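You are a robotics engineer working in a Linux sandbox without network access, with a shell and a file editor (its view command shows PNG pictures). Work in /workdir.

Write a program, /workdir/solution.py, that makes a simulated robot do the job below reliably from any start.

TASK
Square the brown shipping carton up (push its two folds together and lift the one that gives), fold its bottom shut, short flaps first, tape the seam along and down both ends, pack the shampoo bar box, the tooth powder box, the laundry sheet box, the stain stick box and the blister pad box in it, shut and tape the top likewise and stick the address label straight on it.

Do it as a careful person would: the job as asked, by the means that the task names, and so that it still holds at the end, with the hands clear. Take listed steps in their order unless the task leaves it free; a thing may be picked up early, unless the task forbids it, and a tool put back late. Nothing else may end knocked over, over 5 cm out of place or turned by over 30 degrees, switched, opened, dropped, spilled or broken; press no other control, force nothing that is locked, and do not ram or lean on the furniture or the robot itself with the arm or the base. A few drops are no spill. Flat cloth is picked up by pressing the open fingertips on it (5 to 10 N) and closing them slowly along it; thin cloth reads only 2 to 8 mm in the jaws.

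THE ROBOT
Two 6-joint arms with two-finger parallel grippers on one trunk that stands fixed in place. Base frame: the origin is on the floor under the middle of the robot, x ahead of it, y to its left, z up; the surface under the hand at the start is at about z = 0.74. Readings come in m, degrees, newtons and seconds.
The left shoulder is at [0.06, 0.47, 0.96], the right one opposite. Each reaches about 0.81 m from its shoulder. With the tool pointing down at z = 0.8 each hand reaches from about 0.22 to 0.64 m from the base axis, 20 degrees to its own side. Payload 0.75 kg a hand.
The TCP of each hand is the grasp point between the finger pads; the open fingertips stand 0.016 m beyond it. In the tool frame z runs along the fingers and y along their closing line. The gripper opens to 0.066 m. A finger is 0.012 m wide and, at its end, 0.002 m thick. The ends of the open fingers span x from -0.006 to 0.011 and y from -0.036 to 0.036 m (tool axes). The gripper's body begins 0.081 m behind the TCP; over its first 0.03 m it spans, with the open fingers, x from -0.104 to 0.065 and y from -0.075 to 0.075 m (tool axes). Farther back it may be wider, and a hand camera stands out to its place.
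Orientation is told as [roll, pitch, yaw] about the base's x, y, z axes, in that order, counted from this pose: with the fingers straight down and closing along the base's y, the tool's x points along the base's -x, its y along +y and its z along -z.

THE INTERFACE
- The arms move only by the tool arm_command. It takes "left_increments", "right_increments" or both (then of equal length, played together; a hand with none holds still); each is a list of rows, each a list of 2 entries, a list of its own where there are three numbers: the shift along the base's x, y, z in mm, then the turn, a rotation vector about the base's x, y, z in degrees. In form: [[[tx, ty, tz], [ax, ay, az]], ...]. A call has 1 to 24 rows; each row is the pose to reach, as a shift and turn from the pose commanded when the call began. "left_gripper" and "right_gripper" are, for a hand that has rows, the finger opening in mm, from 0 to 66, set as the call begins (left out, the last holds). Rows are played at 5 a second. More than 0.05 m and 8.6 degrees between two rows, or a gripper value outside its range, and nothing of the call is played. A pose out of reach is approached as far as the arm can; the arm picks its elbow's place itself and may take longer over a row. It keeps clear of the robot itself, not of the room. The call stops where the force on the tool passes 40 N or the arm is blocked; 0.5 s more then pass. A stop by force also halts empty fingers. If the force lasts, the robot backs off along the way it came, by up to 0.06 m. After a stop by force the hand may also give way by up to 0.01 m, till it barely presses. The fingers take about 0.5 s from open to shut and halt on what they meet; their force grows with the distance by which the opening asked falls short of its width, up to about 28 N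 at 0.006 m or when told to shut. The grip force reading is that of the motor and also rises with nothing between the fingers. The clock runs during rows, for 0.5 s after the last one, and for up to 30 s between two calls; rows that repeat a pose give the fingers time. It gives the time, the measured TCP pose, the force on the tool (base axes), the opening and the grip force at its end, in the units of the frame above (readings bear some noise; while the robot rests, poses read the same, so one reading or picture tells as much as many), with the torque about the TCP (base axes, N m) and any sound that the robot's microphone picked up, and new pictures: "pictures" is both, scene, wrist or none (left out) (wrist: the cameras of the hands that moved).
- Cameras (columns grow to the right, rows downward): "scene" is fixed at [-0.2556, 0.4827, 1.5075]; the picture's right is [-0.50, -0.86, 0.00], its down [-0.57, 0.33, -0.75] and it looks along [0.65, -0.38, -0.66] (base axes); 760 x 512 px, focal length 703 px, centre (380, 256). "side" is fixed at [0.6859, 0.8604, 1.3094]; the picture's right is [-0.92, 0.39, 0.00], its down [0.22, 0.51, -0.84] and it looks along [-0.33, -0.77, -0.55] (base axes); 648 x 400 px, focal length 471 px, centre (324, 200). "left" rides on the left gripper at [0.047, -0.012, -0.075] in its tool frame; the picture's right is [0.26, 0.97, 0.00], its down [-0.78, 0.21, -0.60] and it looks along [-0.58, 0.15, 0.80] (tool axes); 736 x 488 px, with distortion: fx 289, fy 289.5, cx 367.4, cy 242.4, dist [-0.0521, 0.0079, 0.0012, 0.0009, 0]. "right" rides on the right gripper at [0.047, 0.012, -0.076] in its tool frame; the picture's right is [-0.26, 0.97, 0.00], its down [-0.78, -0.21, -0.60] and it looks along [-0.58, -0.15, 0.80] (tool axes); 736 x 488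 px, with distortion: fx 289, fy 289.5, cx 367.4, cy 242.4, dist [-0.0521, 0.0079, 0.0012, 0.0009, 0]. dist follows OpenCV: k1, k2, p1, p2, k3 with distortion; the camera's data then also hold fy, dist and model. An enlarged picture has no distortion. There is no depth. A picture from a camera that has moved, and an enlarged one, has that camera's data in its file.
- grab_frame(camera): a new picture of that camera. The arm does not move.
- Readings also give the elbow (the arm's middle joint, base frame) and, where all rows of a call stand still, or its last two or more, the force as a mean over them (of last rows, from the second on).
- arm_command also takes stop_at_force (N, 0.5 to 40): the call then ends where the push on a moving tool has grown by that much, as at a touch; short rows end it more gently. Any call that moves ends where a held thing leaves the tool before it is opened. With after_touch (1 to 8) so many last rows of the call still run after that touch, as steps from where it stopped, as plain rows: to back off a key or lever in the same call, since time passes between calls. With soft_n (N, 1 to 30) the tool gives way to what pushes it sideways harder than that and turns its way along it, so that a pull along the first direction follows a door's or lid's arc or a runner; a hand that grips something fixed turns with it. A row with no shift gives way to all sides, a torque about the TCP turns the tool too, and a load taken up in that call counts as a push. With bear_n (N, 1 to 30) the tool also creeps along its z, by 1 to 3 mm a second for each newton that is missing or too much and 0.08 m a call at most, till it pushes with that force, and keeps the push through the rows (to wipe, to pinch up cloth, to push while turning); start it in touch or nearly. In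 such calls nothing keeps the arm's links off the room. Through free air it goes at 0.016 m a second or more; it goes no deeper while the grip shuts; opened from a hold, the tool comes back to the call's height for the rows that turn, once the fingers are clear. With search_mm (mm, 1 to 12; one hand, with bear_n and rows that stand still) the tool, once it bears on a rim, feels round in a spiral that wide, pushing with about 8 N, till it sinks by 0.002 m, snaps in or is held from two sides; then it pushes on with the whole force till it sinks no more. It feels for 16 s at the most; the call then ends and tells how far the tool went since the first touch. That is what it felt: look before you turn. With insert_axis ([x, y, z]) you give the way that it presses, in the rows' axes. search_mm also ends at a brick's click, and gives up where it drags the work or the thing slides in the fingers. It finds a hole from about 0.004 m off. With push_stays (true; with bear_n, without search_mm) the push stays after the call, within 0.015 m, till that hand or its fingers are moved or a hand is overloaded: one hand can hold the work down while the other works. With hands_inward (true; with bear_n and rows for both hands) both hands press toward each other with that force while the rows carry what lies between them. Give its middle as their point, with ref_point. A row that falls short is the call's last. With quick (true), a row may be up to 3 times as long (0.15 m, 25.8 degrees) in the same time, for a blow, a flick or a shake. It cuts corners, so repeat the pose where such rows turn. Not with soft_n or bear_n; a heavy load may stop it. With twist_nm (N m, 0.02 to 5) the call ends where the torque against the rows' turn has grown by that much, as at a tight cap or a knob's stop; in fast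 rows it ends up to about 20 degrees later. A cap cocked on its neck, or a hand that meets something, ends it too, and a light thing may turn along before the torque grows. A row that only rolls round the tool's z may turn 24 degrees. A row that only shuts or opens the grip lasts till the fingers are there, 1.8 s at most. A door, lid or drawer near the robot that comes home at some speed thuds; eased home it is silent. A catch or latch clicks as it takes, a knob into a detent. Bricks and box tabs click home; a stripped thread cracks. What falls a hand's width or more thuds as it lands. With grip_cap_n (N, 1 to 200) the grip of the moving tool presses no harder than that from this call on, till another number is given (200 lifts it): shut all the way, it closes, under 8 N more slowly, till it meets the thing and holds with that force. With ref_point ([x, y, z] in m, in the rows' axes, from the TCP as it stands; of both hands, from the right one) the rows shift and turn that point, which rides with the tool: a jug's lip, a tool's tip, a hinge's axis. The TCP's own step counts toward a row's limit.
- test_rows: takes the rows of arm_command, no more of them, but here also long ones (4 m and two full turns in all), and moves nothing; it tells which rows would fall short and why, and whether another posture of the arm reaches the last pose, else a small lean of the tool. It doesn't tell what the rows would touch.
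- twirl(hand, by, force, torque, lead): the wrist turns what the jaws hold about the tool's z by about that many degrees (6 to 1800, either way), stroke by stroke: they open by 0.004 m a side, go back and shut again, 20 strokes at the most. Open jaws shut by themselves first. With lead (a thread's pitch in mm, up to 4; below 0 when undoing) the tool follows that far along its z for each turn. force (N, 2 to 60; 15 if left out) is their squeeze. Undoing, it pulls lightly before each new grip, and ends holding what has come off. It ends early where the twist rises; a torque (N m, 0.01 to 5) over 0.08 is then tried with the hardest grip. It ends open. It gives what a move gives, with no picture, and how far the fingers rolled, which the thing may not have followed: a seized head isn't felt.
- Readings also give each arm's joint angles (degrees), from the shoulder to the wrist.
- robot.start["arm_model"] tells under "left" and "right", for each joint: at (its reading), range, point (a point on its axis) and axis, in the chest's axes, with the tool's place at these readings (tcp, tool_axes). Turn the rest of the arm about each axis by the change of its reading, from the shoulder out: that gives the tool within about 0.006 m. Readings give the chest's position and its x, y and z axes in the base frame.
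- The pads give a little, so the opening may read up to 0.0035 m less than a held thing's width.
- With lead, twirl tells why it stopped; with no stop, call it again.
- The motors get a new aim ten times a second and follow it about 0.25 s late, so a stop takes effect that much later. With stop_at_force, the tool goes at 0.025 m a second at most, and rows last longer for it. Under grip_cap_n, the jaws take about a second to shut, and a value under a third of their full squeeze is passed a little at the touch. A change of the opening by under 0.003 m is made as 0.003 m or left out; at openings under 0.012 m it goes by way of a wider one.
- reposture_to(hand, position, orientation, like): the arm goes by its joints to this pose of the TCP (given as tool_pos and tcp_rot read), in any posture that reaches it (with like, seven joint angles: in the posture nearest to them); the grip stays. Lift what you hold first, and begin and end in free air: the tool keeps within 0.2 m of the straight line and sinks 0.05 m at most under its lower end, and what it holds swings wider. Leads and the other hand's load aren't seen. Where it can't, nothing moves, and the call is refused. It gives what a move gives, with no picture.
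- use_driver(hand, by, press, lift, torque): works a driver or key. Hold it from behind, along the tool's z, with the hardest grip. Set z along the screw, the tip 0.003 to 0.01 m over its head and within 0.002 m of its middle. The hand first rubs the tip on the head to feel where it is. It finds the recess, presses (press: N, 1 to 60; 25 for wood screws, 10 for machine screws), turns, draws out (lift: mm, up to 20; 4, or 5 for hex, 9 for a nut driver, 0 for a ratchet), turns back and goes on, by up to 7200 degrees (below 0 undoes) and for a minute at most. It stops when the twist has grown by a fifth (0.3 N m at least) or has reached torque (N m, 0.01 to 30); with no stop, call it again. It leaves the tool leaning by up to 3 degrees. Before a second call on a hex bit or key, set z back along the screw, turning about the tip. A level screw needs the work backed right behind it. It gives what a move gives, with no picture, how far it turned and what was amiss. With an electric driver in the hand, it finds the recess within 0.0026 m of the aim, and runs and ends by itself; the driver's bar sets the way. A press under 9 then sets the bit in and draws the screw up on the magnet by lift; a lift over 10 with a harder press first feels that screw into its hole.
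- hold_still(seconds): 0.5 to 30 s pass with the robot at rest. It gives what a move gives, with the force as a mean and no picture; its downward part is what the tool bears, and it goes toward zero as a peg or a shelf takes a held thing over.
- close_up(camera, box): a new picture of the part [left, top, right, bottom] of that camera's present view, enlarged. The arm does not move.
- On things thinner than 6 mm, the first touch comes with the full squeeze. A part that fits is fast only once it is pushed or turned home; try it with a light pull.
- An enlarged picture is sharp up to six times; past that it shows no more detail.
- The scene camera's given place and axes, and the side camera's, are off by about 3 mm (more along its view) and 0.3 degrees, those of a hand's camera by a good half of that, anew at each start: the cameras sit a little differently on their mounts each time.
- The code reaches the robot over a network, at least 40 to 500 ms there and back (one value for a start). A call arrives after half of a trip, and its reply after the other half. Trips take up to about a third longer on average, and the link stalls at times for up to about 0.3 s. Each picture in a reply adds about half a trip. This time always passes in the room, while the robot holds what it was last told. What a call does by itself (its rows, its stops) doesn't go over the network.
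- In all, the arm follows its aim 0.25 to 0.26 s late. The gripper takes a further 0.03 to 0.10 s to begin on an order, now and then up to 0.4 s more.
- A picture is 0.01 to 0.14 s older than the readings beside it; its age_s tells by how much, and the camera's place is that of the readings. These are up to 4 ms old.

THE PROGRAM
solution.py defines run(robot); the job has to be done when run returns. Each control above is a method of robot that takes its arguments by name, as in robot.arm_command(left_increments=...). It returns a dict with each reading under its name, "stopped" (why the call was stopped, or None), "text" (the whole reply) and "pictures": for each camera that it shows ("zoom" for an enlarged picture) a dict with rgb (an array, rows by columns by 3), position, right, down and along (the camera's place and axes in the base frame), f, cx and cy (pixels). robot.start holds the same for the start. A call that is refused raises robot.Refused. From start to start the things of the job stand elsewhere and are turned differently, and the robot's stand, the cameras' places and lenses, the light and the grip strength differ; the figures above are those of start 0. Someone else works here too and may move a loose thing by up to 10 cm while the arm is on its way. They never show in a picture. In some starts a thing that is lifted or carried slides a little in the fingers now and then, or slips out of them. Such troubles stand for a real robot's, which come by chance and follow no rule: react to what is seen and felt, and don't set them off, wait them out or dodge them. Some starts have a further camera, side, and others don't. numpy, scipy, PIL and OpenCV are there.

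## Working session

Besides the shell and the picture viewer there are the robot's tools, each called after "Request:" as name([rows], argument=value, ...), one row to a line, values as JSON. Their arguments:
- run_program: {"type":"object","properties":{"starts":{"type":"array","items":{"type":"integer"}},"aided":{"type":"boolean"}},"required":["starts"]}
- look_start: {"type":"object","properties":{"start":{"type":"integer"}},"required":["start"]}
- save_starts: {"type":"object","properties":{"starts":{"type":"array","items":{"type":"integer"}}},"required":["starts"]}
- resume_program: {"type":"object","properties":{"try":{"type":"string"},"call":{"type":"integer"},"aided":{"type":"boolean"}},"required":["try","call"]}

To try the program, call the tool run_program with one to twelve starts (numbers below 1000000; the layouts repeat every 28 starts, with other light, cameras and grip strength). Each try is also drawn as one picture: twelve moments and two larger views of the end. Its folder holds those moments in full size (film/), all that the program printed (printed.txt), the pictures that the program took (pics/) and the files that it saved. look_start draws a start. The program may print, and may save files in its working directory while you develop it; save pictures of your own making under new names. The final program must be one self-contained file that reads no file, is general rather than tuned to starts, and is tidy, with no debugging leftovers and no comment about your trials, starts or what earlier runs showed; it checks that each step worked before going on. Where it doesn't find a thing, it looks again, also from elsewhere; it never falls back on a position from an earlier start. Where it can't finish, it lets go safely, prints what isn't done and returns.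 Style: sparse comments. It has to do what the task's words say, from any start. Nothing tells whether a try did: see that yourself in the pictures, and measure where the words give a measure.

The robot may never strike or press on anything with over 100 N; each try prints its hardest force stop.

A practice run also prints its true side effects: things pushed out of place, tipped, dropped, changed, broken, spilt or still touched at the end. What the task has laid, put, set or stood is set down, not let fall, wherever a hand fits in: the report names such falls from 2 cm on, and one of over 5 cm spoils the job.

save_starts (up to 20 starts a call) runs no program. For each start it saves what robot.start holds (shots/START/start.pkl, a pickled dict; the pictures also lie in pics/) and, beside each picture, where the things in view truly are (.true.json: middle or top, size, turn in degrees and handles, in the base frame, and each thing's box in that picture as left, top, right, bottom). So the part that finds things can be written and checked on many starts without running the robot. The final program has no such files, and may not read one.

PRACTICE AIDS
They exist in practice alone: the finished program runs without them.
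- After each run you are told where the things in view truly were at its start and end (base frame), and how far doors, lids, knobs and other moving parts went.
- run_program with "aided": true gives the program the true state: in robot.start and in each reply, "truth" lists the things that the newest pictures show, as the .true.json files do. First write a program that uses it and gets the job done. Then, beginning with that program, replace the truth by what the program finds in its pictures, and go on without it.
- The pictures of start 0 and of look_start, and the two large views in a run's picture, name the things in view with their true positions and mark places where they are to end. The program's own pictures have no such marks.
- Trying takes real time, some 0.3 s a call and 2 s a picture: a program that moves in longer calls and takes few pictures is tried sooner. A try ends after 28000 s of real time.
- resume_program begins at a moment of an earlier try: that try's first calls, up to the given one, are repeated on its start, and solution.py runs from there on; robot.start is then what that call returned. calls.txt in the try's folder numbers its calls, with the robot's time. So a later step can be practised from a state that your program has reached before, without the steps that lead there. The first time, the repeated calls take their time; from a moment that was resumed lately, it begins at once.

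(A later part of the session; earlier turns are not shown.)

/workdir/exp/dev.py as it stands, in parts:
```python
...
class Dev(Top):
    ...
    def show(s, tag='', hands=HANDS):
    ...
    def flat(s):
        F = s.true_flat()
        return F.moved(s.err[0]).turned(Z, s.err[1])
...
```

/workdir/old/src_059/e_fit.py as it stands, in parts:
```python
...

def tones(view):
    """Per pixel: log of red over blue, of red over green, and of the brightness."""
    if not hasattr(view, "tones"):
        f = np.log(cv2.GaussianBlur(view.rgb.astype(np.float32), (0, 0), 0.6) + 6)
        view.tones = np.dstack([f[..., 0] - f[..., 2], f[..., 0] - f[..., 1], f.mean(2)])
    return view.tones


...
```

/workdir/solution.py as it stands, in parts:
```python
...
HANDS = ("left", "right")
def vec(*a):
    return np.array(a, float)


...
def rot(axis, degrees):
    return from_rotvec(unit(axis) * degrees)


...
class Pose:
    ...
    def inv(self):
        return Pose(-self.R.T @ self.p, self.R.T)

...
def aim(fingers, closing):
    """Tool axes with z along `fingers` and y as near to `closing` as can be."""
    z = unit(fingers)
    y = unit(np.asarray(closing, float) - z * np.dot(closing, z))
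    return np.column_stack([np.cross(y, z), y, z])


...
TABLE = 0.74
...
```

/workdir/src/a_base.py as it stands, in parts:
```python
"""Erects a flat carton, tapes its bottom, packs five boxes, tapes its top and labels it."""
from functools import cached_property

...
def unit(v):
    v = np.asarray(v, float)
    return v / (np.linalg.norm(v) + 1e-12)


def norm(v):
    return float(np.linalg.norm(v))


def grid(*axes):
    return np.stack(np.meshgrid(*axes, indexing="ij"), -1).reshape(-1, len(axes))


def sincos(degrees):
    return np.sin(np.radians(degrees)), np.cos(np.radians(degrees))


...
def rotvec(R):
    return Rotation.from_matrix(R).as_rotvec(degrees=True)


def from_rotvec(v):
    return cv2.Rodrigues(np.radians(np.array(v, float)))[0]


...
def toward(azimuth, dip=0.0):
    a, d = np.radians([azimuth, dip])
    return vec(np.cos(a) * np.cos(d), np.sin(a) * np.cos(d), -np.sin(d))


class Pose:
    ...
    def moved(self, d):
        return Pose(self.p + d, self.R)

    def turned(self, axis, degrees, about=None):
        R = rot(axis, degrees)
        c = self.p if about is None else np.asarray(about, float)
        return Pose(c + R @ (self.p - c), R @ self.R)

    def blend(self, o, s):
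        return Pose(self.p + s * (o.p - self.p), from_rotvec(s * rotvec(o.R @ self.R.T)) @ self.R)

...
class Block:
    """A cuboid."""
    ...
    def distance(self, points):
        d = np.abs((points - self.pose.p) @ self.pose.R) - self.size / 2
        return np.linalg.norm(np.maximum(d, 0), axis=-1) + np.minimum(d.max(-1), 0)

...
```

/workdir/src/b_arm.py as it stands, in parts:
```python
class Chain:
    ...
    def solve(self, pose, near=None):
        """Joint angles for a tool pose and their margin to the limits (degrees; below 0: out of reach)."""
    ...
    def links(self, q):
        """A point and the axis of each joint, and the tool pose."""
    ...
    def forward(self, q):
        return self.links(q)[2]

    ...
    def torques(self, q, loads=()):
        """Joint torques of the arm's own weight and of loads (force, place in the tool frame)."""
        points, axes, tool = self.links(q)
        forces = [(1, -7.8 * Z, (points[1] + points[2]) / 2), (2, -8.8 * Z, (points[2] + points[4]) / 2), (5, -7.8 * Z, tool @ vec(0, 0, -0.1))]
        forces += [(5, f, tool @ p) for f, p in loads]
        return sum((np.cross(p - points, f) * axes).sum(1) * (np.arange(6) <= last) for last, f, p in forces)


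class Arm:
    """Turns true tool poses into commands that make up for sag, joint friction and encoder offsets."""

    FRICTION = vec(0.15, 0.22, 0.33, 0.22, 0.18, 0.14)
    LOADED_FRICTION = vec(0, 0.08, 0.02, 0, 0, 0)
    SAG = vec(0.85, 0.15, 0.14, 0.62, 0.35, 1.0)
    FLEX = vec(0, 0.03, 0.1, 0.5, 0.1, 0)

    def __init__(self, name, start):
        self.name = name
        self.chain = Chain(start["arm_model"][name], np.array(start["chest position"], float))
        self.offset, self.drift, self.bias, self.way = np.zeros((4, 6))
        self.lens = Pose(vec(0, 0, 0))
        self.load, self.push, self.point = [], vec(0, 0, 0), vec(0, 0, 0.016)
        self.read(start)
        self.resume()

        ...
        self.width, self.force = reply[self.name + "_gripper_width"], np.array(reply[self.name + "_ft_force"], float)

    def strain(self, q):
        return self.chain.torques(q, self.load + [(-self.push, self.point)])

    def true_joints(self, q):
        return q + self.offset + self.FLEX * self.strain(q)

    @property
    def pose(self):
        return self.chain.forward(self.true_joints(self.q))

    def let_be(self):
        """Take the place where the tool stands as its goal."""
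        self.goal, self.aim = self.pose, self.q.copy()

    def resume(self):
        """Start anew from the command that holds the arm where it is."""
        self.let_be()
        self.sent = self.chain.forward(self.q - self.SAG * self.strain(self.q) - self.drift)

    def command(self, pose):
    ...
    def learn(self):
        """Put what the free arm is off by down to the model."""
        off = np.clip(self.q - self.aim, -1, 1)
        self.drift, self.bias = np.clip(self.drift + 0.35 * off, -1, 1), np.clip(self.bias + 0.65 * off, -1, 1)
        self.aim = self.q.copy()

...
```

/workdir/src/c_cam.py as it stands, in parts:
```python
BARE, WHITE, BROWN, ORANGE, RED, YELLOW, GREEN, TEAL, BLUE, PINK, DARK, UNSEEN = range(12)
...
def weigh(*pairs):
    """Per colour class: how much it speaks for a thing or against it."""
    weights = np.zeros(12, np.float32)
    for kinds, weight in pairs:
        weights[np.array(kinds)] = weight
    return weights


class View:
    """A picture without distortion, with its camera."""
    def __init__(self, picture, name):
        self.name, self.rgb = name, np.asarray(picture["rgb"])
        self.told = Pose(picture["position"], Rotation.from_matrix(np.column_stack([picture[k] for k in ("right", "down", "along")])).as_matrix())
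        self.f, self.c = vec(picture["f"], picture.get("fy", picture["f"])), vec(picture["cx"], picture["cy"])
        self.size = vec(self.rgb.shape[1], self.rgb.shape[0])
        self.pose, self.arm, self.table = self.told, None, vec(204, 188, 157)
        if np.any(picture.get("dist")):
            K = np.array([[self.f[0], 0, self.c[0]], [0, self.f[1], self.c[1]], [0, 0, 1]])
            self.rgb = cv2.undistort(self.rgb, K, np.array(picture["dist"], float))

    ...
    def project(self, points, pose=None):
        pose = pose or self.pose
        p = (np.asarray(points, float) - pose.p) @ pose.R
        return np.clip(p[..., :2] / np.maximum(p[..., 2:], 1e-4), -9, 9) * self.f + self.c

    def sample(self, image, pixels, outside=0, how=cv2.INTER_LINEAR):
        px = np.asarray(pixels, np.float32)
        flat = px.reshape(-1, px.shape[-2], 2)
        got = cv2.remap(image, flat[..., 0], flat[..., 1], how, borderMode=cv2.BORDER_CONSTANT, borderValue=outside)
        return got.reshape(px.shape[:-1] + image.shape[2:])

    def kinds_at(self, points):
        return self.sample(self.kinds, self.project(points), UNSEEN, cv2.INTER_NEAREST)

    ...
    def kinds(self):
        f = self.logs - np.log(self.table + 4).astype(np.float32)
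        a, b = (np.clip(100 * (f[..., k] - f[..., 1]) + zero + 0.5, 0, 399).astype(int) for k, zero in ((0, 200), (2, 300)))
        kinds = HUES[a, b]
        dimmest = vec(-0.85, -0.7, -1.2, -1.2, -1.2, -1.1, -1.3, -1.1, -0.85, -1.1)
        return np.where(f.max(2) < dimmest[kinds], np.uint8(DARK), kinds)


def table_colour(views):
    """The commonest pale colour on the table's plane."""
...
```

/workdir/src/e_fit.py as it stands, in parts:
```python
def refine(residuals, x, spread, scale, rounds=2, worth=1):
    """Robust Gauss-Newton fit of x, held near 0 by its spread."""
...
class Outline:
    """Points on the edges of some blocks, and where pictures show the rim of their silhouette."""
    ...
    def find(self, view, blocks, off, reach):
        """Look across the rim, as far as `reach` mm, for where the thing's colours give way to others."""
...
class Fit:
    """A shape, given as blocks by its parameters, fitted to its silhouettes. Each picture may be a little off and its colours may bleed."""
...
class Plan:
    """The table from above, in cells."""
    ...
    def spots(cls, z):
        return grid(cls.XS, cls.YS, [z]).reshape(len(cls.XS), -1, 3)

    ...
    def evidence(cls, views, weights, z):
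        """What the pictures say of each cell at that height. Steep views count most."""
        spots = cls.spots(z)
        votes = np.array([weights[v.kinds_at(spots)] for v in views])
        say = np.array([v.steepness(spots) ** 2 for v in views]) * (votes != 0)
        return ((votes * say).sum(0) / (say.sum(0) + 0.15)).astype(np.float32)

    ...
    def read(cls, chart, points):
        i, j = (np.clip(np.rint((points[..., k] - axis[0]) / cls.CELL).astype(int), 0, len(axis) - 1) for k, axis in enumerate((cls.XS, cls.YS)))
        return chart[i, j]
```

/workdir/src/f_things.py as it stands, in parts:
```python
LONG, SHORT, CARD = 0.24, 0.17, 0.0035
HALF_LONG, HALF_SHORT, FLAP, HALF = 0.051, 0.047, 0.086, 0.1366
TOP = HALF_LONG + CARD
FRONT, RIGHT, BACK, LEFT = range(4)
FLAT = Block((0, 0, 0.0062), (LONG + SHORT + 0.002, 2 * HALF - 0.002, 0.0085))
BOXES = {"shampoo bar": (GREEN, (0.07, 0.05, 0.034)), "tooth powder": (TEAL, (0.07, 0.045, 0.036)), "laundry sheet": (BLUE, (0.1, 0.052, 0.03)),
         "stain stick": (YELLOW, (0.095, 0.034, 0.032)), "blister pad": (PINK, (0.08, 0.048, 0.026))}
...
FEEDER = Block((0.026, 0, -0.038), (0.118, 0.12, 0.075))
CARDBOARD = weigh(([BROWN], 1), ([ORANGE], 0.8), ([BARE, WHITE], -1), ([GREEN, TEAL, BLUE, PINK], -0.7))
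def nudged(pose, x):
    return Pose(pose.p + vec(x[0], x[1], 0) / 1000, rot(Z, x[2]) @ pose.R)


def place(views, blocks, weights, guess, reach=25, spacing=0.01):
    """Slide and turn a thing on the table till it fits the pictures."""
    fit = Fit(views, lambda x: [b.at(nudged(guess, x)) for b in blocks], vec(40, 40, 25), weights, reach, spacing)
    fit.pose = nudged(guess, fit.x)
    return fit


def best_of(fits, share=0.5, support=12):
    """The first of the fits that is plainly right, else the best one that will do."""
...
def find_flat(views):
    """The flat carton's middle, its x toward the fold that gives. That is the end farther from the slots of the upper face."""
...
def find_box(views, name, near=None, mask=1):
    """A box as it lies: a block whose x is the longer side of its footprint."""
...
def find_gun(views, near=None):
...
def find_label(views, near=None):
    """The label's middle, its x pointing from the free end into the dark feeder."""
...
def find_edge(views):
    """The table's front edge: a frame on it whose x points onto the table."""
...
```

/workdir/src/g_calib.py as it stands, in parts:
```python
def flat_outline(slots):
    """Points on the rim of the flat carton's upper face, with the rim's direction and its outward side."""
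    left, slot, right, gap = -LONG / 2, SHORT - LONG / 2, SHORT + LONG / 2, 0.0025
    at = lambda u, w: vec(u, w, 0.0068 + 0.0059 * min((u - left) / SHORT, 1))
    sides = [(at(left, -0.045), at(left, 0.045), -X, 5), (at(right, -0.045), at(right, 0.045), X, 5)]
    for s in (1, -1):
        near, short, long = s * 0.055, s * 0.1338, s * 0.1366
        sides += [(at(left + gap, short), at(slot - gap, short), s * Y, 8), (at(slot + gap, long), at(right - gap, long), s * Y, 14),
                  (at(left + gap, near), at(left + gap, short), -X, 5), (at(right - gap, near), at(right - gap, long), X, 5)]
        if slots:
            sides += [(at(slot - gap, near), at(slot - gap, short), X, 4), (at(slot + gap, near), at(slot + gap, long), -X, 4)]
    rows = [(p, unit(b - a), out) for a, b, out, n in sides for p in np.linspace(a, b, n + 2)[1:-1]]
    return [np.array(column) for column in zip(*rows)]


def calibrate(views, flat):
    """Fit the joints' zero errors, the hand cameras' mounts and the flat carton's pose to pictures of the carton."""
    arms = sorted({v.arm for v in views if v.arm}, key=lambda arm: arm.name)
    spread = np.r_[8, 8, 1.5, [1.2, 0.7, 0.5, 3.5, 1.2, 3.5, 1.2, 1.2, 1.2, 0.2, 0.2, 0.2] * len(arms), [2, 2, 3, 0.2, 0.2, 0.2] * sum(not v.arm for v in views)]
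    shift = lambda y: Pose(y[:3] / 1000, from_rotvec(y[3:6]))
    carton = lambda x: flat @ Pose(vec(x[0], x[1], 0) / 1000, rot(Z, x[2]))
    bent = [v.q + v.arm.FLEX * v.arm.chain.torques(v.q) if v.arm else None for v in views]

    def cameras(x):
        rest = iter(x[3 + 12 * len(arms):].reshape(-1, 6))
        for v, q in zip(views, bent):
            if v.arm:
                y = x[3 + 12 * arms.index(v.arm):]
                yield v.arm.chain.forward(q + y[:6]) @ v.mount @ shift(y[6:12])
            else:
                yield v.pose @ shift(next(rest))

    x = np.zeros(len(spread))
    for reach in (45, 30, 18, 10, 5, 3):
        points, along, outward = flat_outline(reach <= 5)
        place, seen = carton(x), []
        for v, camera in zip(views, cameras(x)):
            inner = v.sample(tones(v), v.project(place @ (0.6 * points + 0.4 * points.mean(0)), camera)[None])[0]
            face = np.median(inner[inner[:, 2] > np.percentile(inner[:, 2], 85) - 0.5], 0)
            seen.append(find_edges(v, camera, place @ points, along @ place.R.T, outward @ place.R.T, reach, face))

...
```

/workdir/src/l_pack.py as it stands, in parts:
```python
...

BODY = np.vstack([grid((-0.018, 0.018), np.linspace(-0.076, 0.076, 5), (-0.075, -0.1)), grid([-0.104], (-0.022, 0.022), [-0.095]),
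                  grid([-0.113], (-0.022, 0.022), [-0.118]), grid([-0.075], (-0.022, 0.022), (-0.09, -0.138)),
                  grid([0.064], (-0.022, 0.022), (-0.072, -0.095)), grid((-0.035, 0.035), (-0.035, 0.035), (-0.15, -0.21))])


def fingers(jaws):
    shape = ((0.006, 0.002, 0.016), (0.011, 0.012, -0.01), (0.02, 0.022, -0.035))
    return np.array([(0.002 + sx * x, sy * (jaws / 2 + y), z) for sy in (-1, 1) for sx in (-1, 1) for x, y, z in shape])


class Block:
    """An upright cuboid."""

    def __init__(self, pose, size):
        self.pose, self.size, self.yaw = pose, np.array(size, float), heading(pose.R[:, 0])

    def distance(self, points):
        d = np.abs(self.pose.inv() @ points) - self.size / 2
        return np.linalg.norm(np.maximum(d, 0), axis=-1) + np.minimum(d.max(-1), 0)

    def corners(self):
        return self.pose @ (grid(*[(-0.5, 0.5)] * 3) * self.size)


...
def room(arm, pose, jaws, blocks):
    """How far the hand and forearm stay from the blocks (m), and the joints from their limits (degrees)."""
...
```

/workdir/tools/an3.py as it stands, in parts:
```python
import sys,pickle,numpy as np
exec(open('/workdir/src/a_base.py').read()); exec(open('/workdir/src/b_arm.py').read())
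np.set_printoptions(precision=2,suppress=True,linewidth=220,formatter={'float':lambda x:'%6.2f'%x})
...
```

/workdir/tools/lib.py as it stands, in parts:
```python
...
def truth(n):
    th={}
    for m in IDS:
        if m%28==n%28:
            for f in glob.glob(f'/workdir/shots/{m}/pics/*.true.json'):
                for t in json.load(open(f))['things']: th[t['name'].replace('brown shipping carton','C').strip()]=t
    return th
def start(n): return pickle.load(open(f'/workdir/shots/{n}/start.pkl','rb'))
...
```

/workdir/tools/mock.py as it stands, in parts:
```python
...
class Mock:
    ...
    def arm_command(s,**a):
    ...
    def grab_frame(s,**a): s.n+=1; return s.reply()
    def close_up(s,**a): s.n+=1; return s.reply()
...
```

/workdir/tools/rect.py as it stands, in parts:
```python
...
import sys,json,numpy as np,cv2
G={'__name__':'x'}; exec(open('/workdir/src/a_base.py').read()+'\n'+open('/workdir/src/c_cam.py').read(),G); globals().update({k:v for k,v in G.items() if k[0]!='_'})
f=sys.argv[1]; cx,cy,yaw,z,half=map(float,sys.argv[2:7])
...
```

View /workdir/view/m.png

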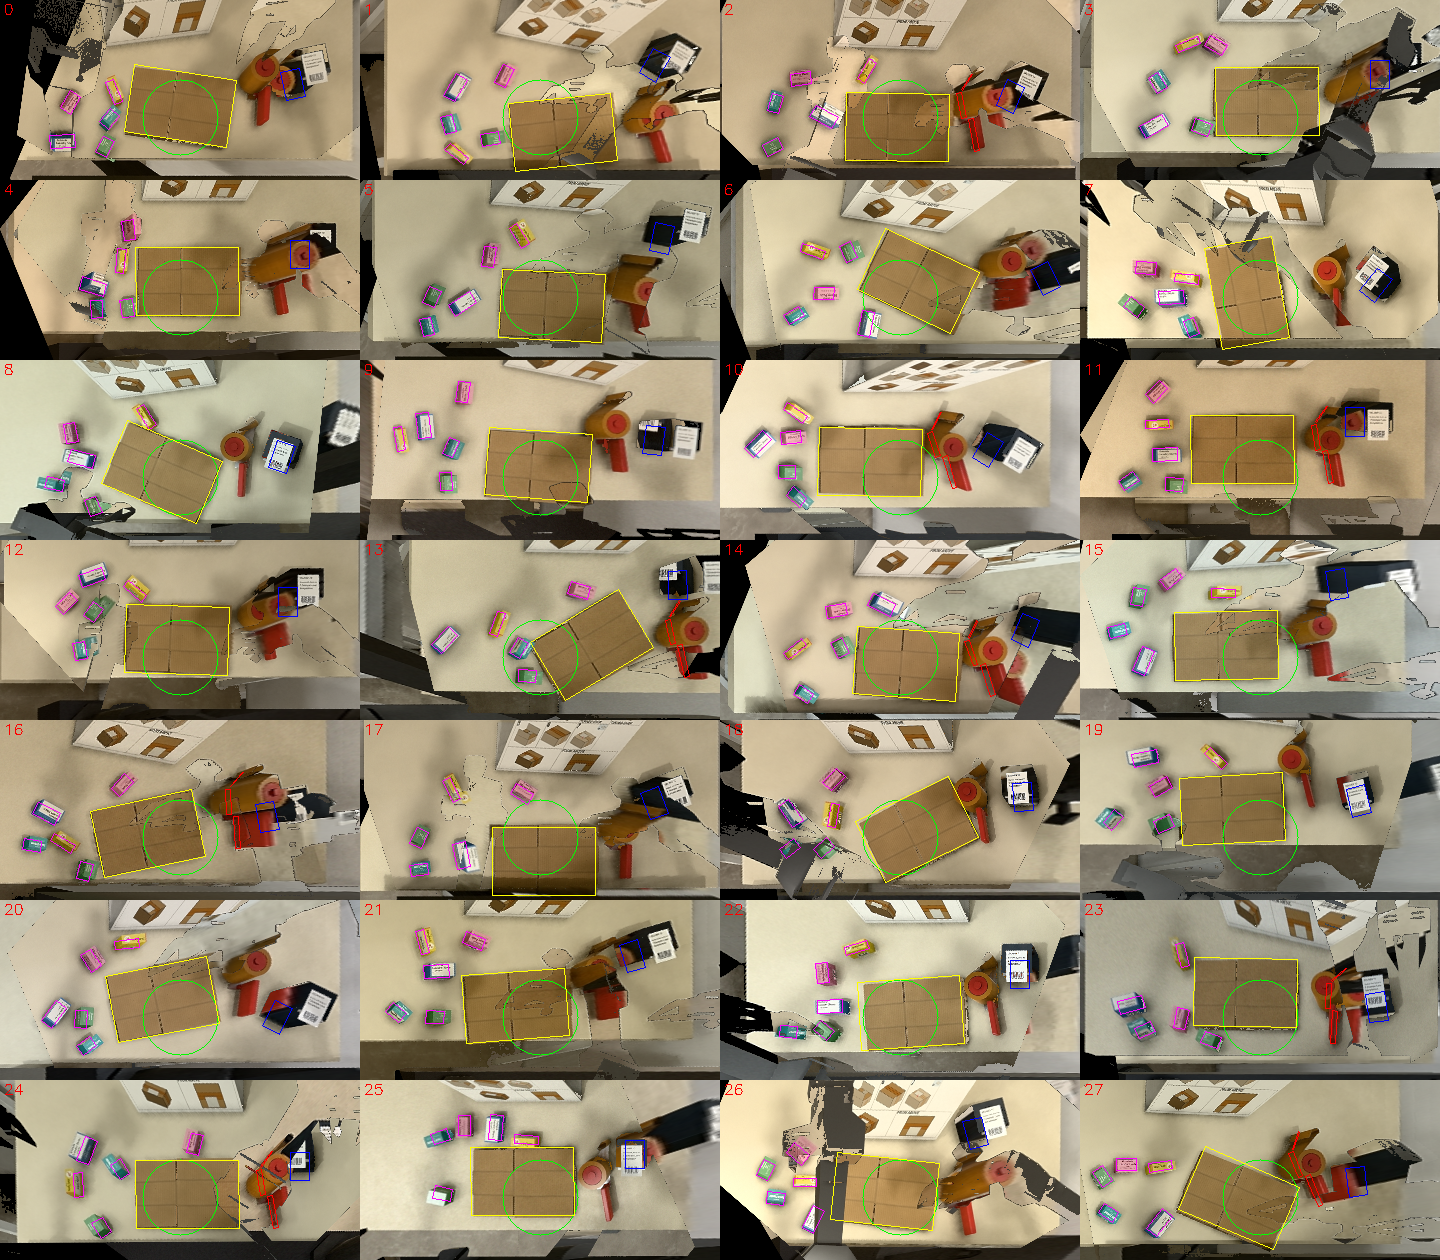

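```bash
cd /workdir && mkdir -p old/src_060 && cp src/*.py old/src_060/ && python - <<'E'
import re
p='src/b_arm.py'; s=open(p).read()
s=s.replace('''class Arm:
''','''BODY = np.vstack([grid((-0.018, 0.018), np.linspace(-0.076, 0.076, 5), (-0.075, -0.1)), grid([-0.104], (-0.022, 0.022), [-0.095]),
                  grid([-0.113], (-0.022, 0.022), [-0.118]), grid([-0.075], (-0.022, 0.022), (-0.09, -0.138)),
                  grid([0.064], (-0.022, 0.022), (-0.072, -0.095)), grid((-0.035, 0.035), (-0.035, 0.035), (-0.15, -0.21))])
PLATFORM = Block((-0.2, 0, 0.44), (0.76, 1.6, 0.8))


def fingers(jaws):
    shape = ((0.006, 0.002, 0.016), (0.011, 0.012, -0.01), (0.02, 0.022, -0.035))
    return np.array([(0.002 + sx * x, sy * (jaws / 2 + y), z) for sy in (-1, 1) for sx in (-1, 1) for x, y, z in shape])


def hand(azimuth, dip, roll=0.0):
    """Tool axes for fingers pointing that way. Roll 0: jaws level, the hand's high side up; 180: down."""
    z = toward(azimuth, dip)
    return rot(z, roll) @ aim(z, toward(azimuth + 90))


def tip_at(p, R, x=0.0025, y=0.0):
    return Pose(p - R @ vec(x, y, 0.016), R)


class Arm:
''')
s=s.replace('''        self.lens = Pose(vec(0, 0, 0))
        self.load, self.push, self.point = [], vec(0, 0, 0), vec(0, 0, 0.016)
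''','''        self.load, self.held, self.push, self.point = [], [], vec(0, 0, 0), vec(0, 0, 0.016)
''')
s=s.replace('''    @property
    def tip(self):''','''    def room(self, pose, jaws, blocks):
        """How far the hand, its load and the forearm stay from the blocks (m), and the joints from their limits (degrees)."""
        q, margin = self.chain.solve(pose)
        if margin < 0:
            return 0, margin
        joints = self.chain.links(q)[0]
        points = np.vstack([np.linspace(joints[4], joints[2], 6), pose @ np.vstack([BODY, fingers(jaws), *[b.corners() for b in self.held]])])
        gaps = np.min([b.distance(points) for b in [*blocks, PLATFORM]], 0)
        return min(gaps[:6].min() - 0.04, gaps[6:].min(), points[6:6 + len(BODY), 2].min() - TABLE), min(margin, q[4] - 6)

    @property
    def tip(self):''')
open(p,'w').write(s)

p='src/c_cam.py'; s=open(p).read()
s=s.replace("self.pose, self.arm, self.table = self.told, None, vec(204, 188, 157)","self.pose, self.slack, self.table, self.hidden = self.told, 5, vec(204, 188, 157), []")
s=s.replace('''        return np.where(f.max(2) < dimmest[kinds], np.uint8(DARK), kinds)
''','''        kinds = np.where(f.max(2) < dimmest[kinds], np.uint8(DARK), kinds)
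        for points in self.hidden:
            cv2.fillConvexPoly(kinds, cv2.convexHull(self.project(points).astype(np.int32)), UNSEEN)
        return kinds
''')
open(p,'w').write(s)
E
cat > src/d_robot.py <<'E'
class Trouble(Exception):
    """A step did not work."""


def each(value):
    return dict.fromkeys(HANDS, value)


class Machine:
    """Moves both arms."""

    def __init__(self, robot):
        self.robot = robot
        self.arms = {name: Arm(name, robot.start) for name in HANDS}
        self.left, self.right = self.arms.values()
        self.stopped, self.rips = None, 0

    def obstacles(self):
        return []

    def touch_with(self, left, right=None):
        self.left.point, self.right.point = vec(*left), vec(*(right or left))

    def move(self, left=None, right=None, speed=0.15, turn=37.0, grip=None, push=None, rest=0, may_stop=False, **options):
        """Take the hands along their poses, leg by leg in step (m/s, degrees/s). By hand: grip in mm, push in N at the end."""
        grip = dict(grip or {})
        push = {name: (self.arms[name].push, np.zeros(3) + force) for name, force in (push or {}).items()}
        paths = {name: [] for name in [*grip, *push]}
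        paths.update({name: [p] if isinstance(p, Pose) else list(p) for name, p in zip(HANDS, (left, right)) if p is not None})
        legs = max(1, *map(len, paths.values()))
        for name, path in paths.items():
            path.insert(0, self.arms[name].goal)
            path += [path[-1]] * (legs + 1 - len(path))
        gaps = np.array([[path[k].gap(path[k + 1]) for k in range(legs)] for path in paths.values()])
        marks = np.r_[0, np.cumsum((gaps / (0.2 * vec(speed, turn))).max((0, 2)) + 1e-6)]
        marks *= max([1] + [norm(b - a) / 3 / marks[-1] for a, b in push.values()])
        tail = min(0.25 * marks[-1], 0.3) if marks[-1] > 0.5 else 0
        times = np.linspace(0, marks[-1] - tail, int(np.ceil(marks[-1] - tail - 1e-3)) + 1)[1:].tolist()
        times += [marks[-1]] * (rest + (tail > 0 or not times))
        arms = [self.arms[name] for name in paths]
        rows = [[arm.sent for arm in arms]]
        for time in times:
            s = np.interp(time, marks, np.arange(legs + 1))
            k = min(int(s), legs - 1)
            for name, (old, new) in push.items():
                self.arms[name].push = old + (new - old) * time / marks[-1]
            last, row = rows[-1], [arm.command(paths[arm.name][k].blend(paths[arm.name][k + 1], s - k)) for arm in arms]
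            parts = int(max((a.gap(b) / vec(0.048, 8.4)).max() for a, b in zip(last, row))) + 1
            rows += [[a.blend(b, (n + 1) / parts) for a, b in zip(last, row)] for n in range(parts)]
        for first in range(1, len(rows), 24):
            call = dict(options)
            for arm, poses in zip(arms, zip(*rows[first:first + 24])):
                call[arm.name + "_increments"] = [[(1000 * (p.p - arm.sent.p)).tolist(), rotvec(p.R @ arm.sent.R.T).tolist()] for p in poses]
                arm.sent = poses[-1]
                if arm.name in grip:
                    call[arm.name + "_gripper"] = float(grip.pop(arm.name))
            reply = self.robot.arm_command(**call)
            self.stopped = reply.get("stopped") or ("out of reach" if "out of reach" in reply["text"] else None)
            self.rips += "rip" in str(reply.get("heard"))
            for arm in self.arms.values():
                arm.read(reply)
                if self.stopped:
                    arm.push = vec(0, 0, 0)
                    arm.resume()
            if self.stopped and may_stop:
                return False
            if self.stopped:
                raise Trouble(f"the arms were stopped: {self.stopped}")
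        return True

    def both(self, pairs, **options):
        """Move both hands at the card. It may slip off a finger on the way."""
        for _ in range(2):
            if self.move(*zip(*pairs), may_stop=True, **options):
                return
            if "left the tool" not in self.stopped:
                raise Trouble(f"the arms were stopped: {self.stopped}")
            pairs = pairs[-1:]
        self.move(*zip(*pairs), **options)

    def settle(self, *arms, within=0.0008, tries=1):
        """Bring free hands exactly to their goals."""
        for _ in range(tries):
            off = [arm for arm in arms if norm(arm.lag) > within]
            for arm in off:
                arm.learn()
            if off:
                self.move(**{arm.name: arm.goal for arm in off})

    def feel(self, *arms, first=0.006, reach=0.02, step=0.003):
        """Step the hands down until each is held up."""
        free = {arm: (arm.goal, arm.tip[2]) for arm in arms}
        for far in np.arange(first, reach + step / 2, step):
            self.move(**{arm.name: pose.moved(-far * Z) for arm, (pose, _) in free.items()}, speed=0.025)
            free = {arm: start for arm, start in free.items() if far - (start[1] - arm.tip[2]) < 0.0025}
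            if not free:
                return True
        return False

    def route(self, arm, goal):
        """The way by the joints to a pose or to joint angles, arched over what is in the way."""
        here = arm.chain.solve(arm.goal, arm.aim + arm.offset)[0]
        there = arm.chain.solve(goal)[0] if isinstance(goal, Pose) else goal
        steps, blocks, arches = np.linspace(0, 1, 25), self.obstacles(), []
        path = [arm.chain.forward(here + s * (there - here)) for s in steps]
        path = [p.moved(max(0, min(path[0].p[2], path[-1].p[2]) - p.p[2]) * Z) for p in path]
        need = min(0.025, *(arm.room(p, arm.width, blocks)[0] - 0.002 for p in (path[0], path[-1])))
        for height in np.arange(0, 0.2, 0.04):
            arch = [p.moved(height * min(1, 5 * s, 5 - 5 * s) * Z) for p, s in zip(path, steps)]
            arches.append((min(arm.room(p, arm.width, blocks)[0] for p in arch[1:-1]) - 0.02 * height, arch))
            if arches[-1][0] + 0.02 * height >= need:
                break
        return max(arches, key=lambda a: a[0])[1][1:]

    def swing(self, left=None, right=None, **options):
        paths = {name: self.route(self.arms[name], goal) for name, goal in zip(HANDS, (left, right)) if goal is not None}
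        return self.move(**paths, **{"speed": 0.2, **options})
E
cat > src/f_things2.py <<'E'
class Carton:
    """The opened carton. Its x runs along the long walls, its z toward the upper flaps. Flap angles count inward."""

    def __init__(self, pose, corner=90.0, upper=OPEN, lower=OPEN):
        self.pose, self.corner, self.upper, self.lower, self.yaw = pose, corner, vec(*upper), vec(*lower), pose.yaw

    def but(self, **changes):
        return Carton(**{"pose": self.pose, "corner": self.corner, "upper": self.upper, "lower": self.lower, **changes})

    def hinge(self, k, end=1):
        """A flap's crease: x along it, y out of the carton, z along the unfolded flap."""
        sin, cos = sincos(self.corner)
        side = 1 if k in (RIGHT, BACK) else -1
        if k in (FRONT, BACK):
            p, out = side * SHORT / 2 * vec(cos, sin, 0) + end * HALF_LONG * Z, side * Y
        else:
            p, out = side * LONG / 2 * X + end * HALF_SHORT * Z, side * vec(sin, -cos, 0)
        return self.pose @ Pose(p, np.column_stack([end * out[1] * X - end * out[0] * Y, out, end * Z]))

    def flap(self, k, angle):
        return self.hinge(k) @ Pose((0, 0, 0), rot(X, angle))

    def blocks(self):
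        plates = []
        for k, (length, half) in enumerate(((LONG, HALF_LONG), (SHORT, HALF_SHORT)) * 2):
            plates.append(Block((0, CARD / 2, -half), (length + CARD, CARD, 2 * half)).at(self.hinge(k)))
            for end, angle in ((1, self.upper[k]), (-1, self.lower[k])):
                plates.append(Block((0, 0, FLAP / 2), (length - 0.005, CARD, FLAP)).at(self.hinge(k, end) @ Pose((0, CARD / 2, 0), rot(X, angle))))
        return plates

    def hull(self):
        corners = self.pose.inv() @ np.vstack([b.corners() for b in self.blocks()])
        return Block((corners.min(0) + corners.max(0)) / 2, np.ptp(corners, axis=0)).at(self.pose)

    def resting(self):
        return self.but(pose=self.pose.moved((TABLE - min(b.corners()[:, 2].min() for b in self.blocks())) * Z))


def find_carton(views, guess, skew=3.0, flaps=4.0):
    """Fit the carton's place, its corner and its upper flaps, which may be off by about `skew` and `flaps` degrees."""
    def fitted(start):
        make = lambda x: start.but(pose=nudged(start.pose, x), corner=start.corner + x[3], upper=start.upper + x[4:]).resting()
        fit = Fit(views, lambda x: make(x).blocks(), np.r_[30, 30, 15, skew, np.zeros(4) + flaps], CARDBOARD, 25, 0.015)
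        fit.carton = make(fit.x)
        return fit

    def tries():
        yield fitted(guess)
        blocks = guess.resting().blocks()
        points = Outline(blocks, CARDBOARD, 0.04).points(blocks) - guess.pose.p
        shifts = grid(*[np.arange(-0.135, 0.14, 0.015)] * 2, [0])
        turns = np.arange(-50, 51, 10)
        scores = [sum(CARDBOARD[v.kinds_at(shifts[:, None] + guess.pose.p + points @ rot(Z, turn).T)].sum(1) for v in views) for turn in turns]
        k, n = np.unravel_index(np.argmax(scores), np.shape(scores))
        yield fitted(guess.but(pose=guess.pose.moved(shifts[n]).turned(Z, turns[k])))

    fit = best_of(tries(), 0.6, 60)
    return fit and fit.carton
E
python - <<'E'
p='/workdir/src/f_things.py'; s=open(p).read()
s=s.replace("FRONT, RIGHT, BACK, LEFT = range(4)\n","FRONT, RIGHT, BACK, LEFT = range(4)\nOPEN, SHUT = (0, 0, 0, 0), (90, 90, 90, 90)\n")
open(p,'w').write(s)
old=open('/workdir/old/src_059/e_fit.py').read()
edges=old[old.index('def tones'):]
open('/workdir/src/g_calib.py','w').write('''def flat_outline(slots):
    """Points on the rim of the flat carton's upper face, with the rim's direction and its outward side."""
    left, slot, right, gap = -(LONG + SHORT) / 2, (SHORT - LONG) / 2, (LONG + SHORT) / 2, 0.0025
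    at = lambda u, w: vec(u, w, 0.0068 + 0.0059 * min((u - left) / SHORT, 1))
    sides = [(at(left, -0.045), at(left, 0.045), -X, 5), (at(right, -0.045), at(right, 0.045), X, 5)]
    for s in (1, -1):
        near, short, long = s * 0.055, s * 0.1338, s * HALF
        sides += [(at(left + gap, short), at(slot - gap, short), s * Y, 8), (at(slot + gap, long), at(right - gap, long), s * Y, 14),
                  (at(left + gap, near), at(left + gap, short), -X, 5), (at(right - gap, near), at(right - gap, long), X, 5)]
        if slots:
            sides += [(at(slot - gap, near), at(slot - gap, short), X, 4), (at(slot + gap, near), at(slot + gap, long), -X, 4)]
    rows = [(p, unit(b - a), out) for a, b, out, n in sides for p in np.linspace(a, b, n + 2)[1:-1]]
    return [np.array(column) for column in zip(*rows)]


def flat_edges(view, camera, points, along, outward, reach):
    """Look across the rim, as far as `reach` pixels, for where the face's colour ends. Gives which points were found, the pixels and normals."""
    def tones(px):
        f = view.sample(view.logs, px)
        return np.stack([f[..., 0] - f[..., 2], f[..., 0] - f[..., 1], f.mean(-1)], -1)

    inner = tones(view.project(0.6 * points + 0.4 * points.mean(0), camera))
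    face = np.median(inner[inner[:, 2] > np.percentile(inner[:, 2], 85) - 0.5], 0)
    px = view.project(points, camera)
    t = view.project(points + 1e-3 * along, camera) - px
    t /= np.linalg.norm(t, axis=1)[:, None] + 1e-9
    n = t[:, ::-1] * (1, -1)
    n *= np.sign(((view.project(points + 1e-3 * outward, camera) - px) * n).sum(1))[:, None]
    s = np.arange(-reach - 3, reach + 3.1, 0.5)
    profile = np.mean([tones(px[:, None] + s[:, None] * n[:, None] + k * t[:, None]) for k in (-1, 0, 1)], 0)
    f = np.dstack([profile[..., 0], np.exp(profile[..., 2] - face[2])])
    inside = (np.abs(profile[:, :-6] - face) < (0.15, 0.07, 0.5)).all(2)
    step = np.linalg.norm(f[:, 6:] - f[:, :-6], axis=2) * inside * np.exp(-0.5 * (s[3:-3] / reach) ** 2)
    k, rows = step.argmax(1), np.arange(len(px))
    fine = np.linalg.norm(f[:, 4:-2] - f[:, 2:-4], axis=2)
    w = np.maximum(fine - 0.3 * fine[rows, k][:, None], 0) * (np.abs(np.arange(step.shape[1]) - k[:, None]) <= 3)
    found = px + ((w * s[3:-3]).sum(1) / (w.sum(1) + 1e-9))[:, None] * n
    good = (step[rows, k] > 0.2) & (tones(found + 7 * n)[:, 2] > face[2] - 0.9)
    return np.nonzero(good)[0], found[good], n[good]


def calibrate(views, arms, flat):
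    """Fit the joints' zero errors, the cameras' mounts and the flat carton's pose to pictures of it. Also gives the worst picture's share of good edges."""
    names = sorted({v.name for v in views})
    spread = np.r_[8, 8, 1.5, [1.2, 0.7, 0.5, 3.5, 1.2, 3.5] * 2,
                   np.ravel([(1.2, 1.2, 1.2, 0.2, 0.2, 0.2) if name in arms else (2, 2, 3, 0.2, 0.2, 0.2) for name in names])]
    bent = [v.q + Arm.FLEX * arms[v.name].chain.torques(v.q) if v.name in arms else None for v in views]

    def parts(x):
        return dict(zip(arms, x[3:15].reshape(2, 6))), {name: Pose(y[:3] / 1000, from_rotvec(y[3:])) for name, y in zip(names, x[15:].reshape(-1, 6))}

    def cameras(x):
        offsets, mounts = parts(x)
        return [(v.told if q is None else arms[v.name].chain.forward(q + offsets[v.name]) @ v.mount) @ mounts[v.name] for v, q in zip(views, bent)]

    def misses(x):
        rim = nudged(flat, x) @ points
        return [((v.project(rim[k], camera) - px) * n).sum(1) for v, camera, (k, px, n) in zip(views, cameras(x), seen)]

    x = np.zeros(len(spread))
    for reach in (45, 30, 18, 10, 5, 3):
        points, along, outward = flat_outline(reach <= 5)
        pose = nudged(flat, x)
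        seen = [flat_edges(v, camera, pose @ points, along @ pose.R.T, outward @ pose.R.T, reach) for v, camera in zip(views, cameras(x))]
        x = refine(lambda y: np.concatenate(misses(y)), x, spread, max(reach / 4, 0.8))[0]
    return nudged(flat, x), *parts(x), min(np.sum(np.abs(r) < 1.5) / len(points) for v, r in zip(views, misses(x)) if v.name in arms)
''')
E
cat > src/h_job.py <<'E'
class Watching(Machine):
    """Keeps track of where things are."""

    def __init__(self, robot):
        super().__init__(robot)
        self.fixed = {name: View(p, name) for name, p in robot.start["pictures"].items() if name in ("scene", "side")}
        self.tables = {name: table_colour([view]) for name, view in self.fixed.items()}
        self.mounts, self.boxes = {}, {}
        self.flat = self.carton = self.gun = self.label = None

    def obstacles(self, but=None):
        blocks = [box for name, box in self.boxes.items() if name != but]
        if self.gun:
            blocks += [b.at(self.gun) for b in GUN_HULL]
        if self.label:
            blocks.append(FEEDER.at(self.label))
        if self.carton:
            blocks.append(self.carton.hull())
        return blocks

    def placed(self, view):
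        """Give a view its camera's pose and colours as far as they are known."""
        mount = self.mounts.get(view.name, Pose((0, 0, 0)))
        view.pose, view.slack = view.told @ mount, 2 if self.mounts else 5
        if view.name in self.arms:
            arm = self.arms[view.name]
            tool = arm.chain.forward(view.q + view.flex + arm.offset)
            view.pose, view.slack = tool @ view.mount @ mount, 2 if self.mounts else 20
            view.hidden = [tool @ grid((-1, 1), (-1, 1), [1]).dot(0) + tool.R.dot(0)[0] for _ in ()] + [tool @ f for f in finger_outlines(view.jaws)]
        view.table = self.tables.setdefault(view.name, None)
        if view.table is None:
            view.table = self.tables[view.name] = table_colour([view])
        vars(view).pop("kinds", None)
        return view
E
echo
```

```text
(no output)
```

```bash
cd /workdir && rm src/h_job.py && cat > src/h_watch.py <<'E'
class Watching(Machine):
    """Keeps track of where things are."""

    def __init__(self, robot):
        super().__init__(robot)
        self.fixed = {name: View(p, name) for name, p in robot.start["pictures"].items() if name in ("scene", "side")}
        self.tables, self.mounts, self.boxes = {}, {}, {}
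        self.flat = self.carton = self.gun = self.label = None

    def obstacles(self, but=None):
        blocks = [box for name, box in self.boxes.items() if name != but]
        if self.gun:
            blocks += [b.at(self.gun) for b in GUN_HULL]
        if self.label:
            blocks.append(FEEDER.at(self.label))
        if self.carton:
            blocks.append(self.carton.hull())
        return blocks

    def picture(self, name, at=None, half=0.25):
        """A hand camera's view, or a fixed camera's, enlarged round a place."""
        whole, box = self.fixed.get(name), None
        if whole and at is not None:
            span = whole.size / whole.size[1] * whole.f[0] * half / norm(whole.pose.p - at)
            box = np.clip(whole.project(at) + np.outer((-1, 1), span), 0, whole.size).astype(int)
        if box is not None and np.ptp(box, axis=0).min() > 30:
            view = View(self.robot.close_up(camera=name, box=box.ravel().tolist())["pictures"]["zoom"], name)
        else:
            view = View(self.robot.grab_frame(camera=name)["pictures"][name], name)
        if not whole:
            arm = self.arms[name]
            view.q, view.mount, view.slack = arm.q.copy(), arm.told.inv() @ view.told, 20
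            view.pose, view.hidden = arm.pose @ view.mount, [arm.pose @ points for points in arm.in_sight()]
        if self.mounts:
            view.pose, view.slack = view.pose @ self.mounts[name], 2
        view.table = self.tables[name] if name in self.tables else table_colour([view])
        return view

    def look(self, at=None, half=0.25, hands=HANDS):
        return [self.picture(name, at, half) for name in (*self.fixed, *hands)]

    def facing(self, arm, eye, at):
        """A handy pose at `eye` from which the hand's camera sees a place."""
        def cost(pose):
            q, margin = arm.chain.solve(pose)
            return np.abs(q - arm.q).max() - 20 * min(margin, q[4] - 10, 20) - 2e4 * min(arm.room(pose, 0.066, blocks)[0], 0.03)

        d, blocks = unit(at - eye), self.obstacles()
        return min((Pose(eye, rot(d, roll) @ aim(d, X) @ rot(Y, 17)) for roll in range(0, 360, 30)), key=cost)

    def watch(self, at, find, what, hands=HANDS, offset=(-0.06, 0.28, 0.21), half=0.25):
        """Look at a place with the hands drawn back to their sides, and again from elsewhere if `find` gives nothing."""
        for k, shift in enumerate(((0, 0, 0), (0.07, 0.03, 0.05), (-0.05, -0.06, 0.1))):
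            eyes = {name: at + (vec(*offset) + shift) * (1, 1 if name == "left" else -1, 1) for name in hands}
            self.swing(**{name: self.facing(self.arms[name], eye, at) for name, eye in eyes.items()}, grip=dict.fromkeys(hands, 66), rest=1)
            found = find(self.look(at, half + 0.12 * k, hands))
            if found:
                return found
        raise Trouble(f"{what} is not to be seen where it should be")

    def see_flat(self):
        self.flat = self.watch(self.flat.p if self.flat else vec(0.42, 0, TABLE), find_flat, "the flat carton", offset=(-0.06, 0.22, 0.26), half=0.3)
        return self.flat

    def see_carton(self, guess=None, **looseness):
        self.carton = guess = (guess or self.carton).resting()
        self.carton = self.watch(guess.pose.p, lambda views: find_carton(views, guess, **looseness), "the carton")
        return self.carton

    def glance(self, **looseness):
        """Check on the carton without moving the hands."""
        self.carton = find_carton(self.look(self.carton.pose.p), self.carton, **looseness) or self.carton
        return self.carton

    def see_gun(self):
        self.gun = self.watch(self.gun.p, lambda views: find_gun(views, self.gun), "the tape gun", ["right"], (-0.1, 0.02, 0.22), 0.2)

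    def see_label(self):
        self.label = self.watch(self.label.p, lambda views: find_label(views, self.label), "the label", ["right"], (-0.08, 0, 0.15), 0.12)

    def see_boxes(self, views):
        """Note the boxes on the table that these views show. Gives the names of those that they don't."""
        mask = self.carton.hull().distance(Plan.spots(TABLE + 0.03)) > 0 if self.carton else 1
        found = {name: find_box(views, name, box, mask) for name, box in self.boxes.items()}
        self.boxes.update({name: box for name, box in found.items() if box})
        return [name for name, box in found.items() if not box]

    def learn_arms(self):
        """Look at the flat carton from several postures to learn where the hands truly are."""
        self.mounts = {}
        self.flat = find_flat(self.look(hands=())) or self.see_flat()
        views = self.look(hands=())
        for x, y, z, roll in ((0.33, 0.14, 0.96, -30), (0.27, 0.32, 0.94, -100), (0.47, 0.28, 0.94, -95), (0.52, 0.38, 0.94, 105)):
            eyes = [(vec(x, side * y, z), unit(self.flat.p - vec(x, side * y, z)), side * roll) for side in (1, -1)]
            self.swing(*[Pose(p, rot(d, spin) @ aim(d, np.cross(Z, d)) @ rot(Y, 17)) for p, d, spin in eyes], rest=1)
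            for name, arm in self.arms.items():
                arm.learn()
                views.append(self.picture(name))
        self.flat, offsets, self.mounts, share = calibrate(views, self.arms, self.flat)
        self.tables = {name: table_colour([v for v in views if v.name == name]) for name in self.mounts}
        for name, arm in self.arms.items():
            arm.offset = offsets[name]
            arm.let_be()
        if share < 0.1:
            raise Trouble("the pictures of the flat carton don't agree")

    def survey(self):
        """Find the table's edge, the boxes, the tape gun and the label."""
        views, found = self.look(hands=()), {}
        finders = {"tape gun": find_gun, "label": find_label, **{name: partial(find_box, name=name) for name in BOXES}}
        for k, (left, right) in enumerate((((0.3, 0.36), (0.33, -0.28)), ((0.48, 0.28), (0.46, -0.42)), ((0.48, 0.5), (0.3, -0.5)), ((0.44, 0.12), (0.44, -0.16)))):
            self.swing(*[Pose((*p, 1.03), hand(0, 90)) for p in (left, right)], rest=1)
            views += [self.picture(name) for name in HANDS]
            if k:
                found = {name: found.get(name) or find(views) for name, find in finders.items()}
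                if all(found.values()):
                    self.edge, self.gun, self.label, self.boxes = find_edge(views), found.pop("tape gun"), found.pop("label"), found
                    self.bare = Plan.evidence(views, weigh((range(DARK), -1), ([BARE], 1)), TABLE) > 0.3
                    return
        raise Trouble("not found: " + ", ".join(name for name in found if not found[name]))
E
python - <<'E'
p='/workdir/src/b_arm.py'; s=open(p).read()
s=s.replace('''    def room(self''','''    def in_sight(self):
        """The corners of each finger and of what they hold, as the hand's camera has them before it."""
        shape = ((0.009, 0.006, 0.019), (0.014, 0.016, -0.01), (0.03, 0.029, -0.048))
        finger = np.array([(0.002 + sx * x, self.width / 2 + dy, z) for sx in (-1, 1) for x, y, z in shape for dy in (-0.003, y)])
        return [finger, finger * (1, -1, 1), *[Block(b.pose, b.size + 0.01).corners() for b in self.held]]

    def room(self''')
open(p,'w').write(s)
p='/workdir/src/a_base.py'; s=open(p).read()
s=s.replace("import cached_property","import cached_property, partial")
open(p,'w').write(s)
E
python - <<'E'
import os; os.environ['UPTO']='f'
exec(open('/workdir/tools/lib.py').read())
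th=truth(2); print({k:v for k,v in th['red tape gun'].items()}); print(th['address label']); print(th.get('label feeder')); print([k for k in th])
for n in (2,10,11): print(truth(n)['red tape gun']['size'])
E
cat tools/t_find.py | head -40; tail -5 runs/058_start9/log.txt | cut -c1-300
```

```text
{'name': 'red tape gun', 'centre': [0.406, -0.264, 0.769], 'size': [0.307, 0.125, 0.058], 'yaw': 10.0, 'tilt': 0, 'foot_top_z': [0.74, 0.798], 'handles': [[0.317, -0.298, 0.769]]}
{'name': 'address label', 'centre': [0.475, -0.442, 0.815], 'size': [0.076, 0.114, 0.0], 'yaw': -114.0, 'tilt': 0, 'foot_top_z': [0.814, 0.816]}
{'name': 'label feeder', 'centre': [0.498, -0.453, 0.777], 'size': [0.12, 0.118, 0.075], 'yaw': -114.0, 'tilt': 0, 'foot_top_z': [0.74, 0.815]}
['C', 'shampoo bar box', 'C inside', 'tooth powder box', 'laundry sheet box', 'stain stick box', 'blister pad box', 'address label', 'C back bottom flap', 'C front bottom flap', 'C back wall', 'C left bottom flap', 'C left wall', 'C back top flap', 'C front top flap', 'C left top flap', 'label feeder', 'red tape gun']
[0.307, 0.125, 0.058]
[0.307, 0.125, 0.058]
[0.307, 0.125, 0.058]
exec(open('/workdir/tools/lib.py').read())
def err(P,t,yaw=0,period=360):
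    if P is None: return ' none '
    if t is None: return '  ?   '
    d=norm((P.p-t['centre'])[:2])*1000; a=wrap(P.yaw-t['yaw']-yaw,period)
    return ('%3d/%-3d'%(d,abs(a)))+('!' if d>15 or abs(a)>7 else '')
for n in [int(a) for a in sys.argv[1:]] or IDS:
    V=start_views(n); T=truth(n); t0=time.time(); F=flat_of(n)
    out=[err(find_flat(V),dict(centre=F@vec(0.085,0,0),yaw=F.yaw))]
    for k in BOXES:
        b=find_box(V,k); out.append(err(b and b.pose,T.get(k+' box'),0,180)+('S' if b and b.size[2]!=BOXES[k][1][2] else ''))
    out+=[err(find_gun(V),T.get('red tape gun')),err(find_label(V),T.get('address label'),90)]
    e=find_edge(V); print(n,n%28,*out,'edge %.3f %d'%(e.p[0],e.yaw),'%.0fs'%(time.time()-t0),flush=True)
[458] picture scene
over {'centre': [0.441, -0.02, 0.925], 'size': [0.076, 0.114, 0.0], 'yaw': 4.0, 'tilt': 35, 'foot_top_z': [0.895, 0.955]}
[438.6, -56.4, 948.3]
[460] picture scene
[460]  t=708.2 rt=741  | l [402 221 995] d=[0.7 2.9 -4.1] r=[-0.7 0.1 -0.0] F=[2 -2 -1] w=49.9 q=[19 4 109 45 59 88] | r [442 -71 954] d=[4.3 -0.1 2.6] r=[0.3 -1.2 0.0] F=[-6 -4 1] w=0.1 q=[27 30 94 91 59 -29] # bbf=90.0 btf=90.3 fbf=90.0 ftf=90.3 lbf=89.7 ltf=90.0 lw=89.9 rbf=89.7 rtf=90.0 C=[325 2
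```

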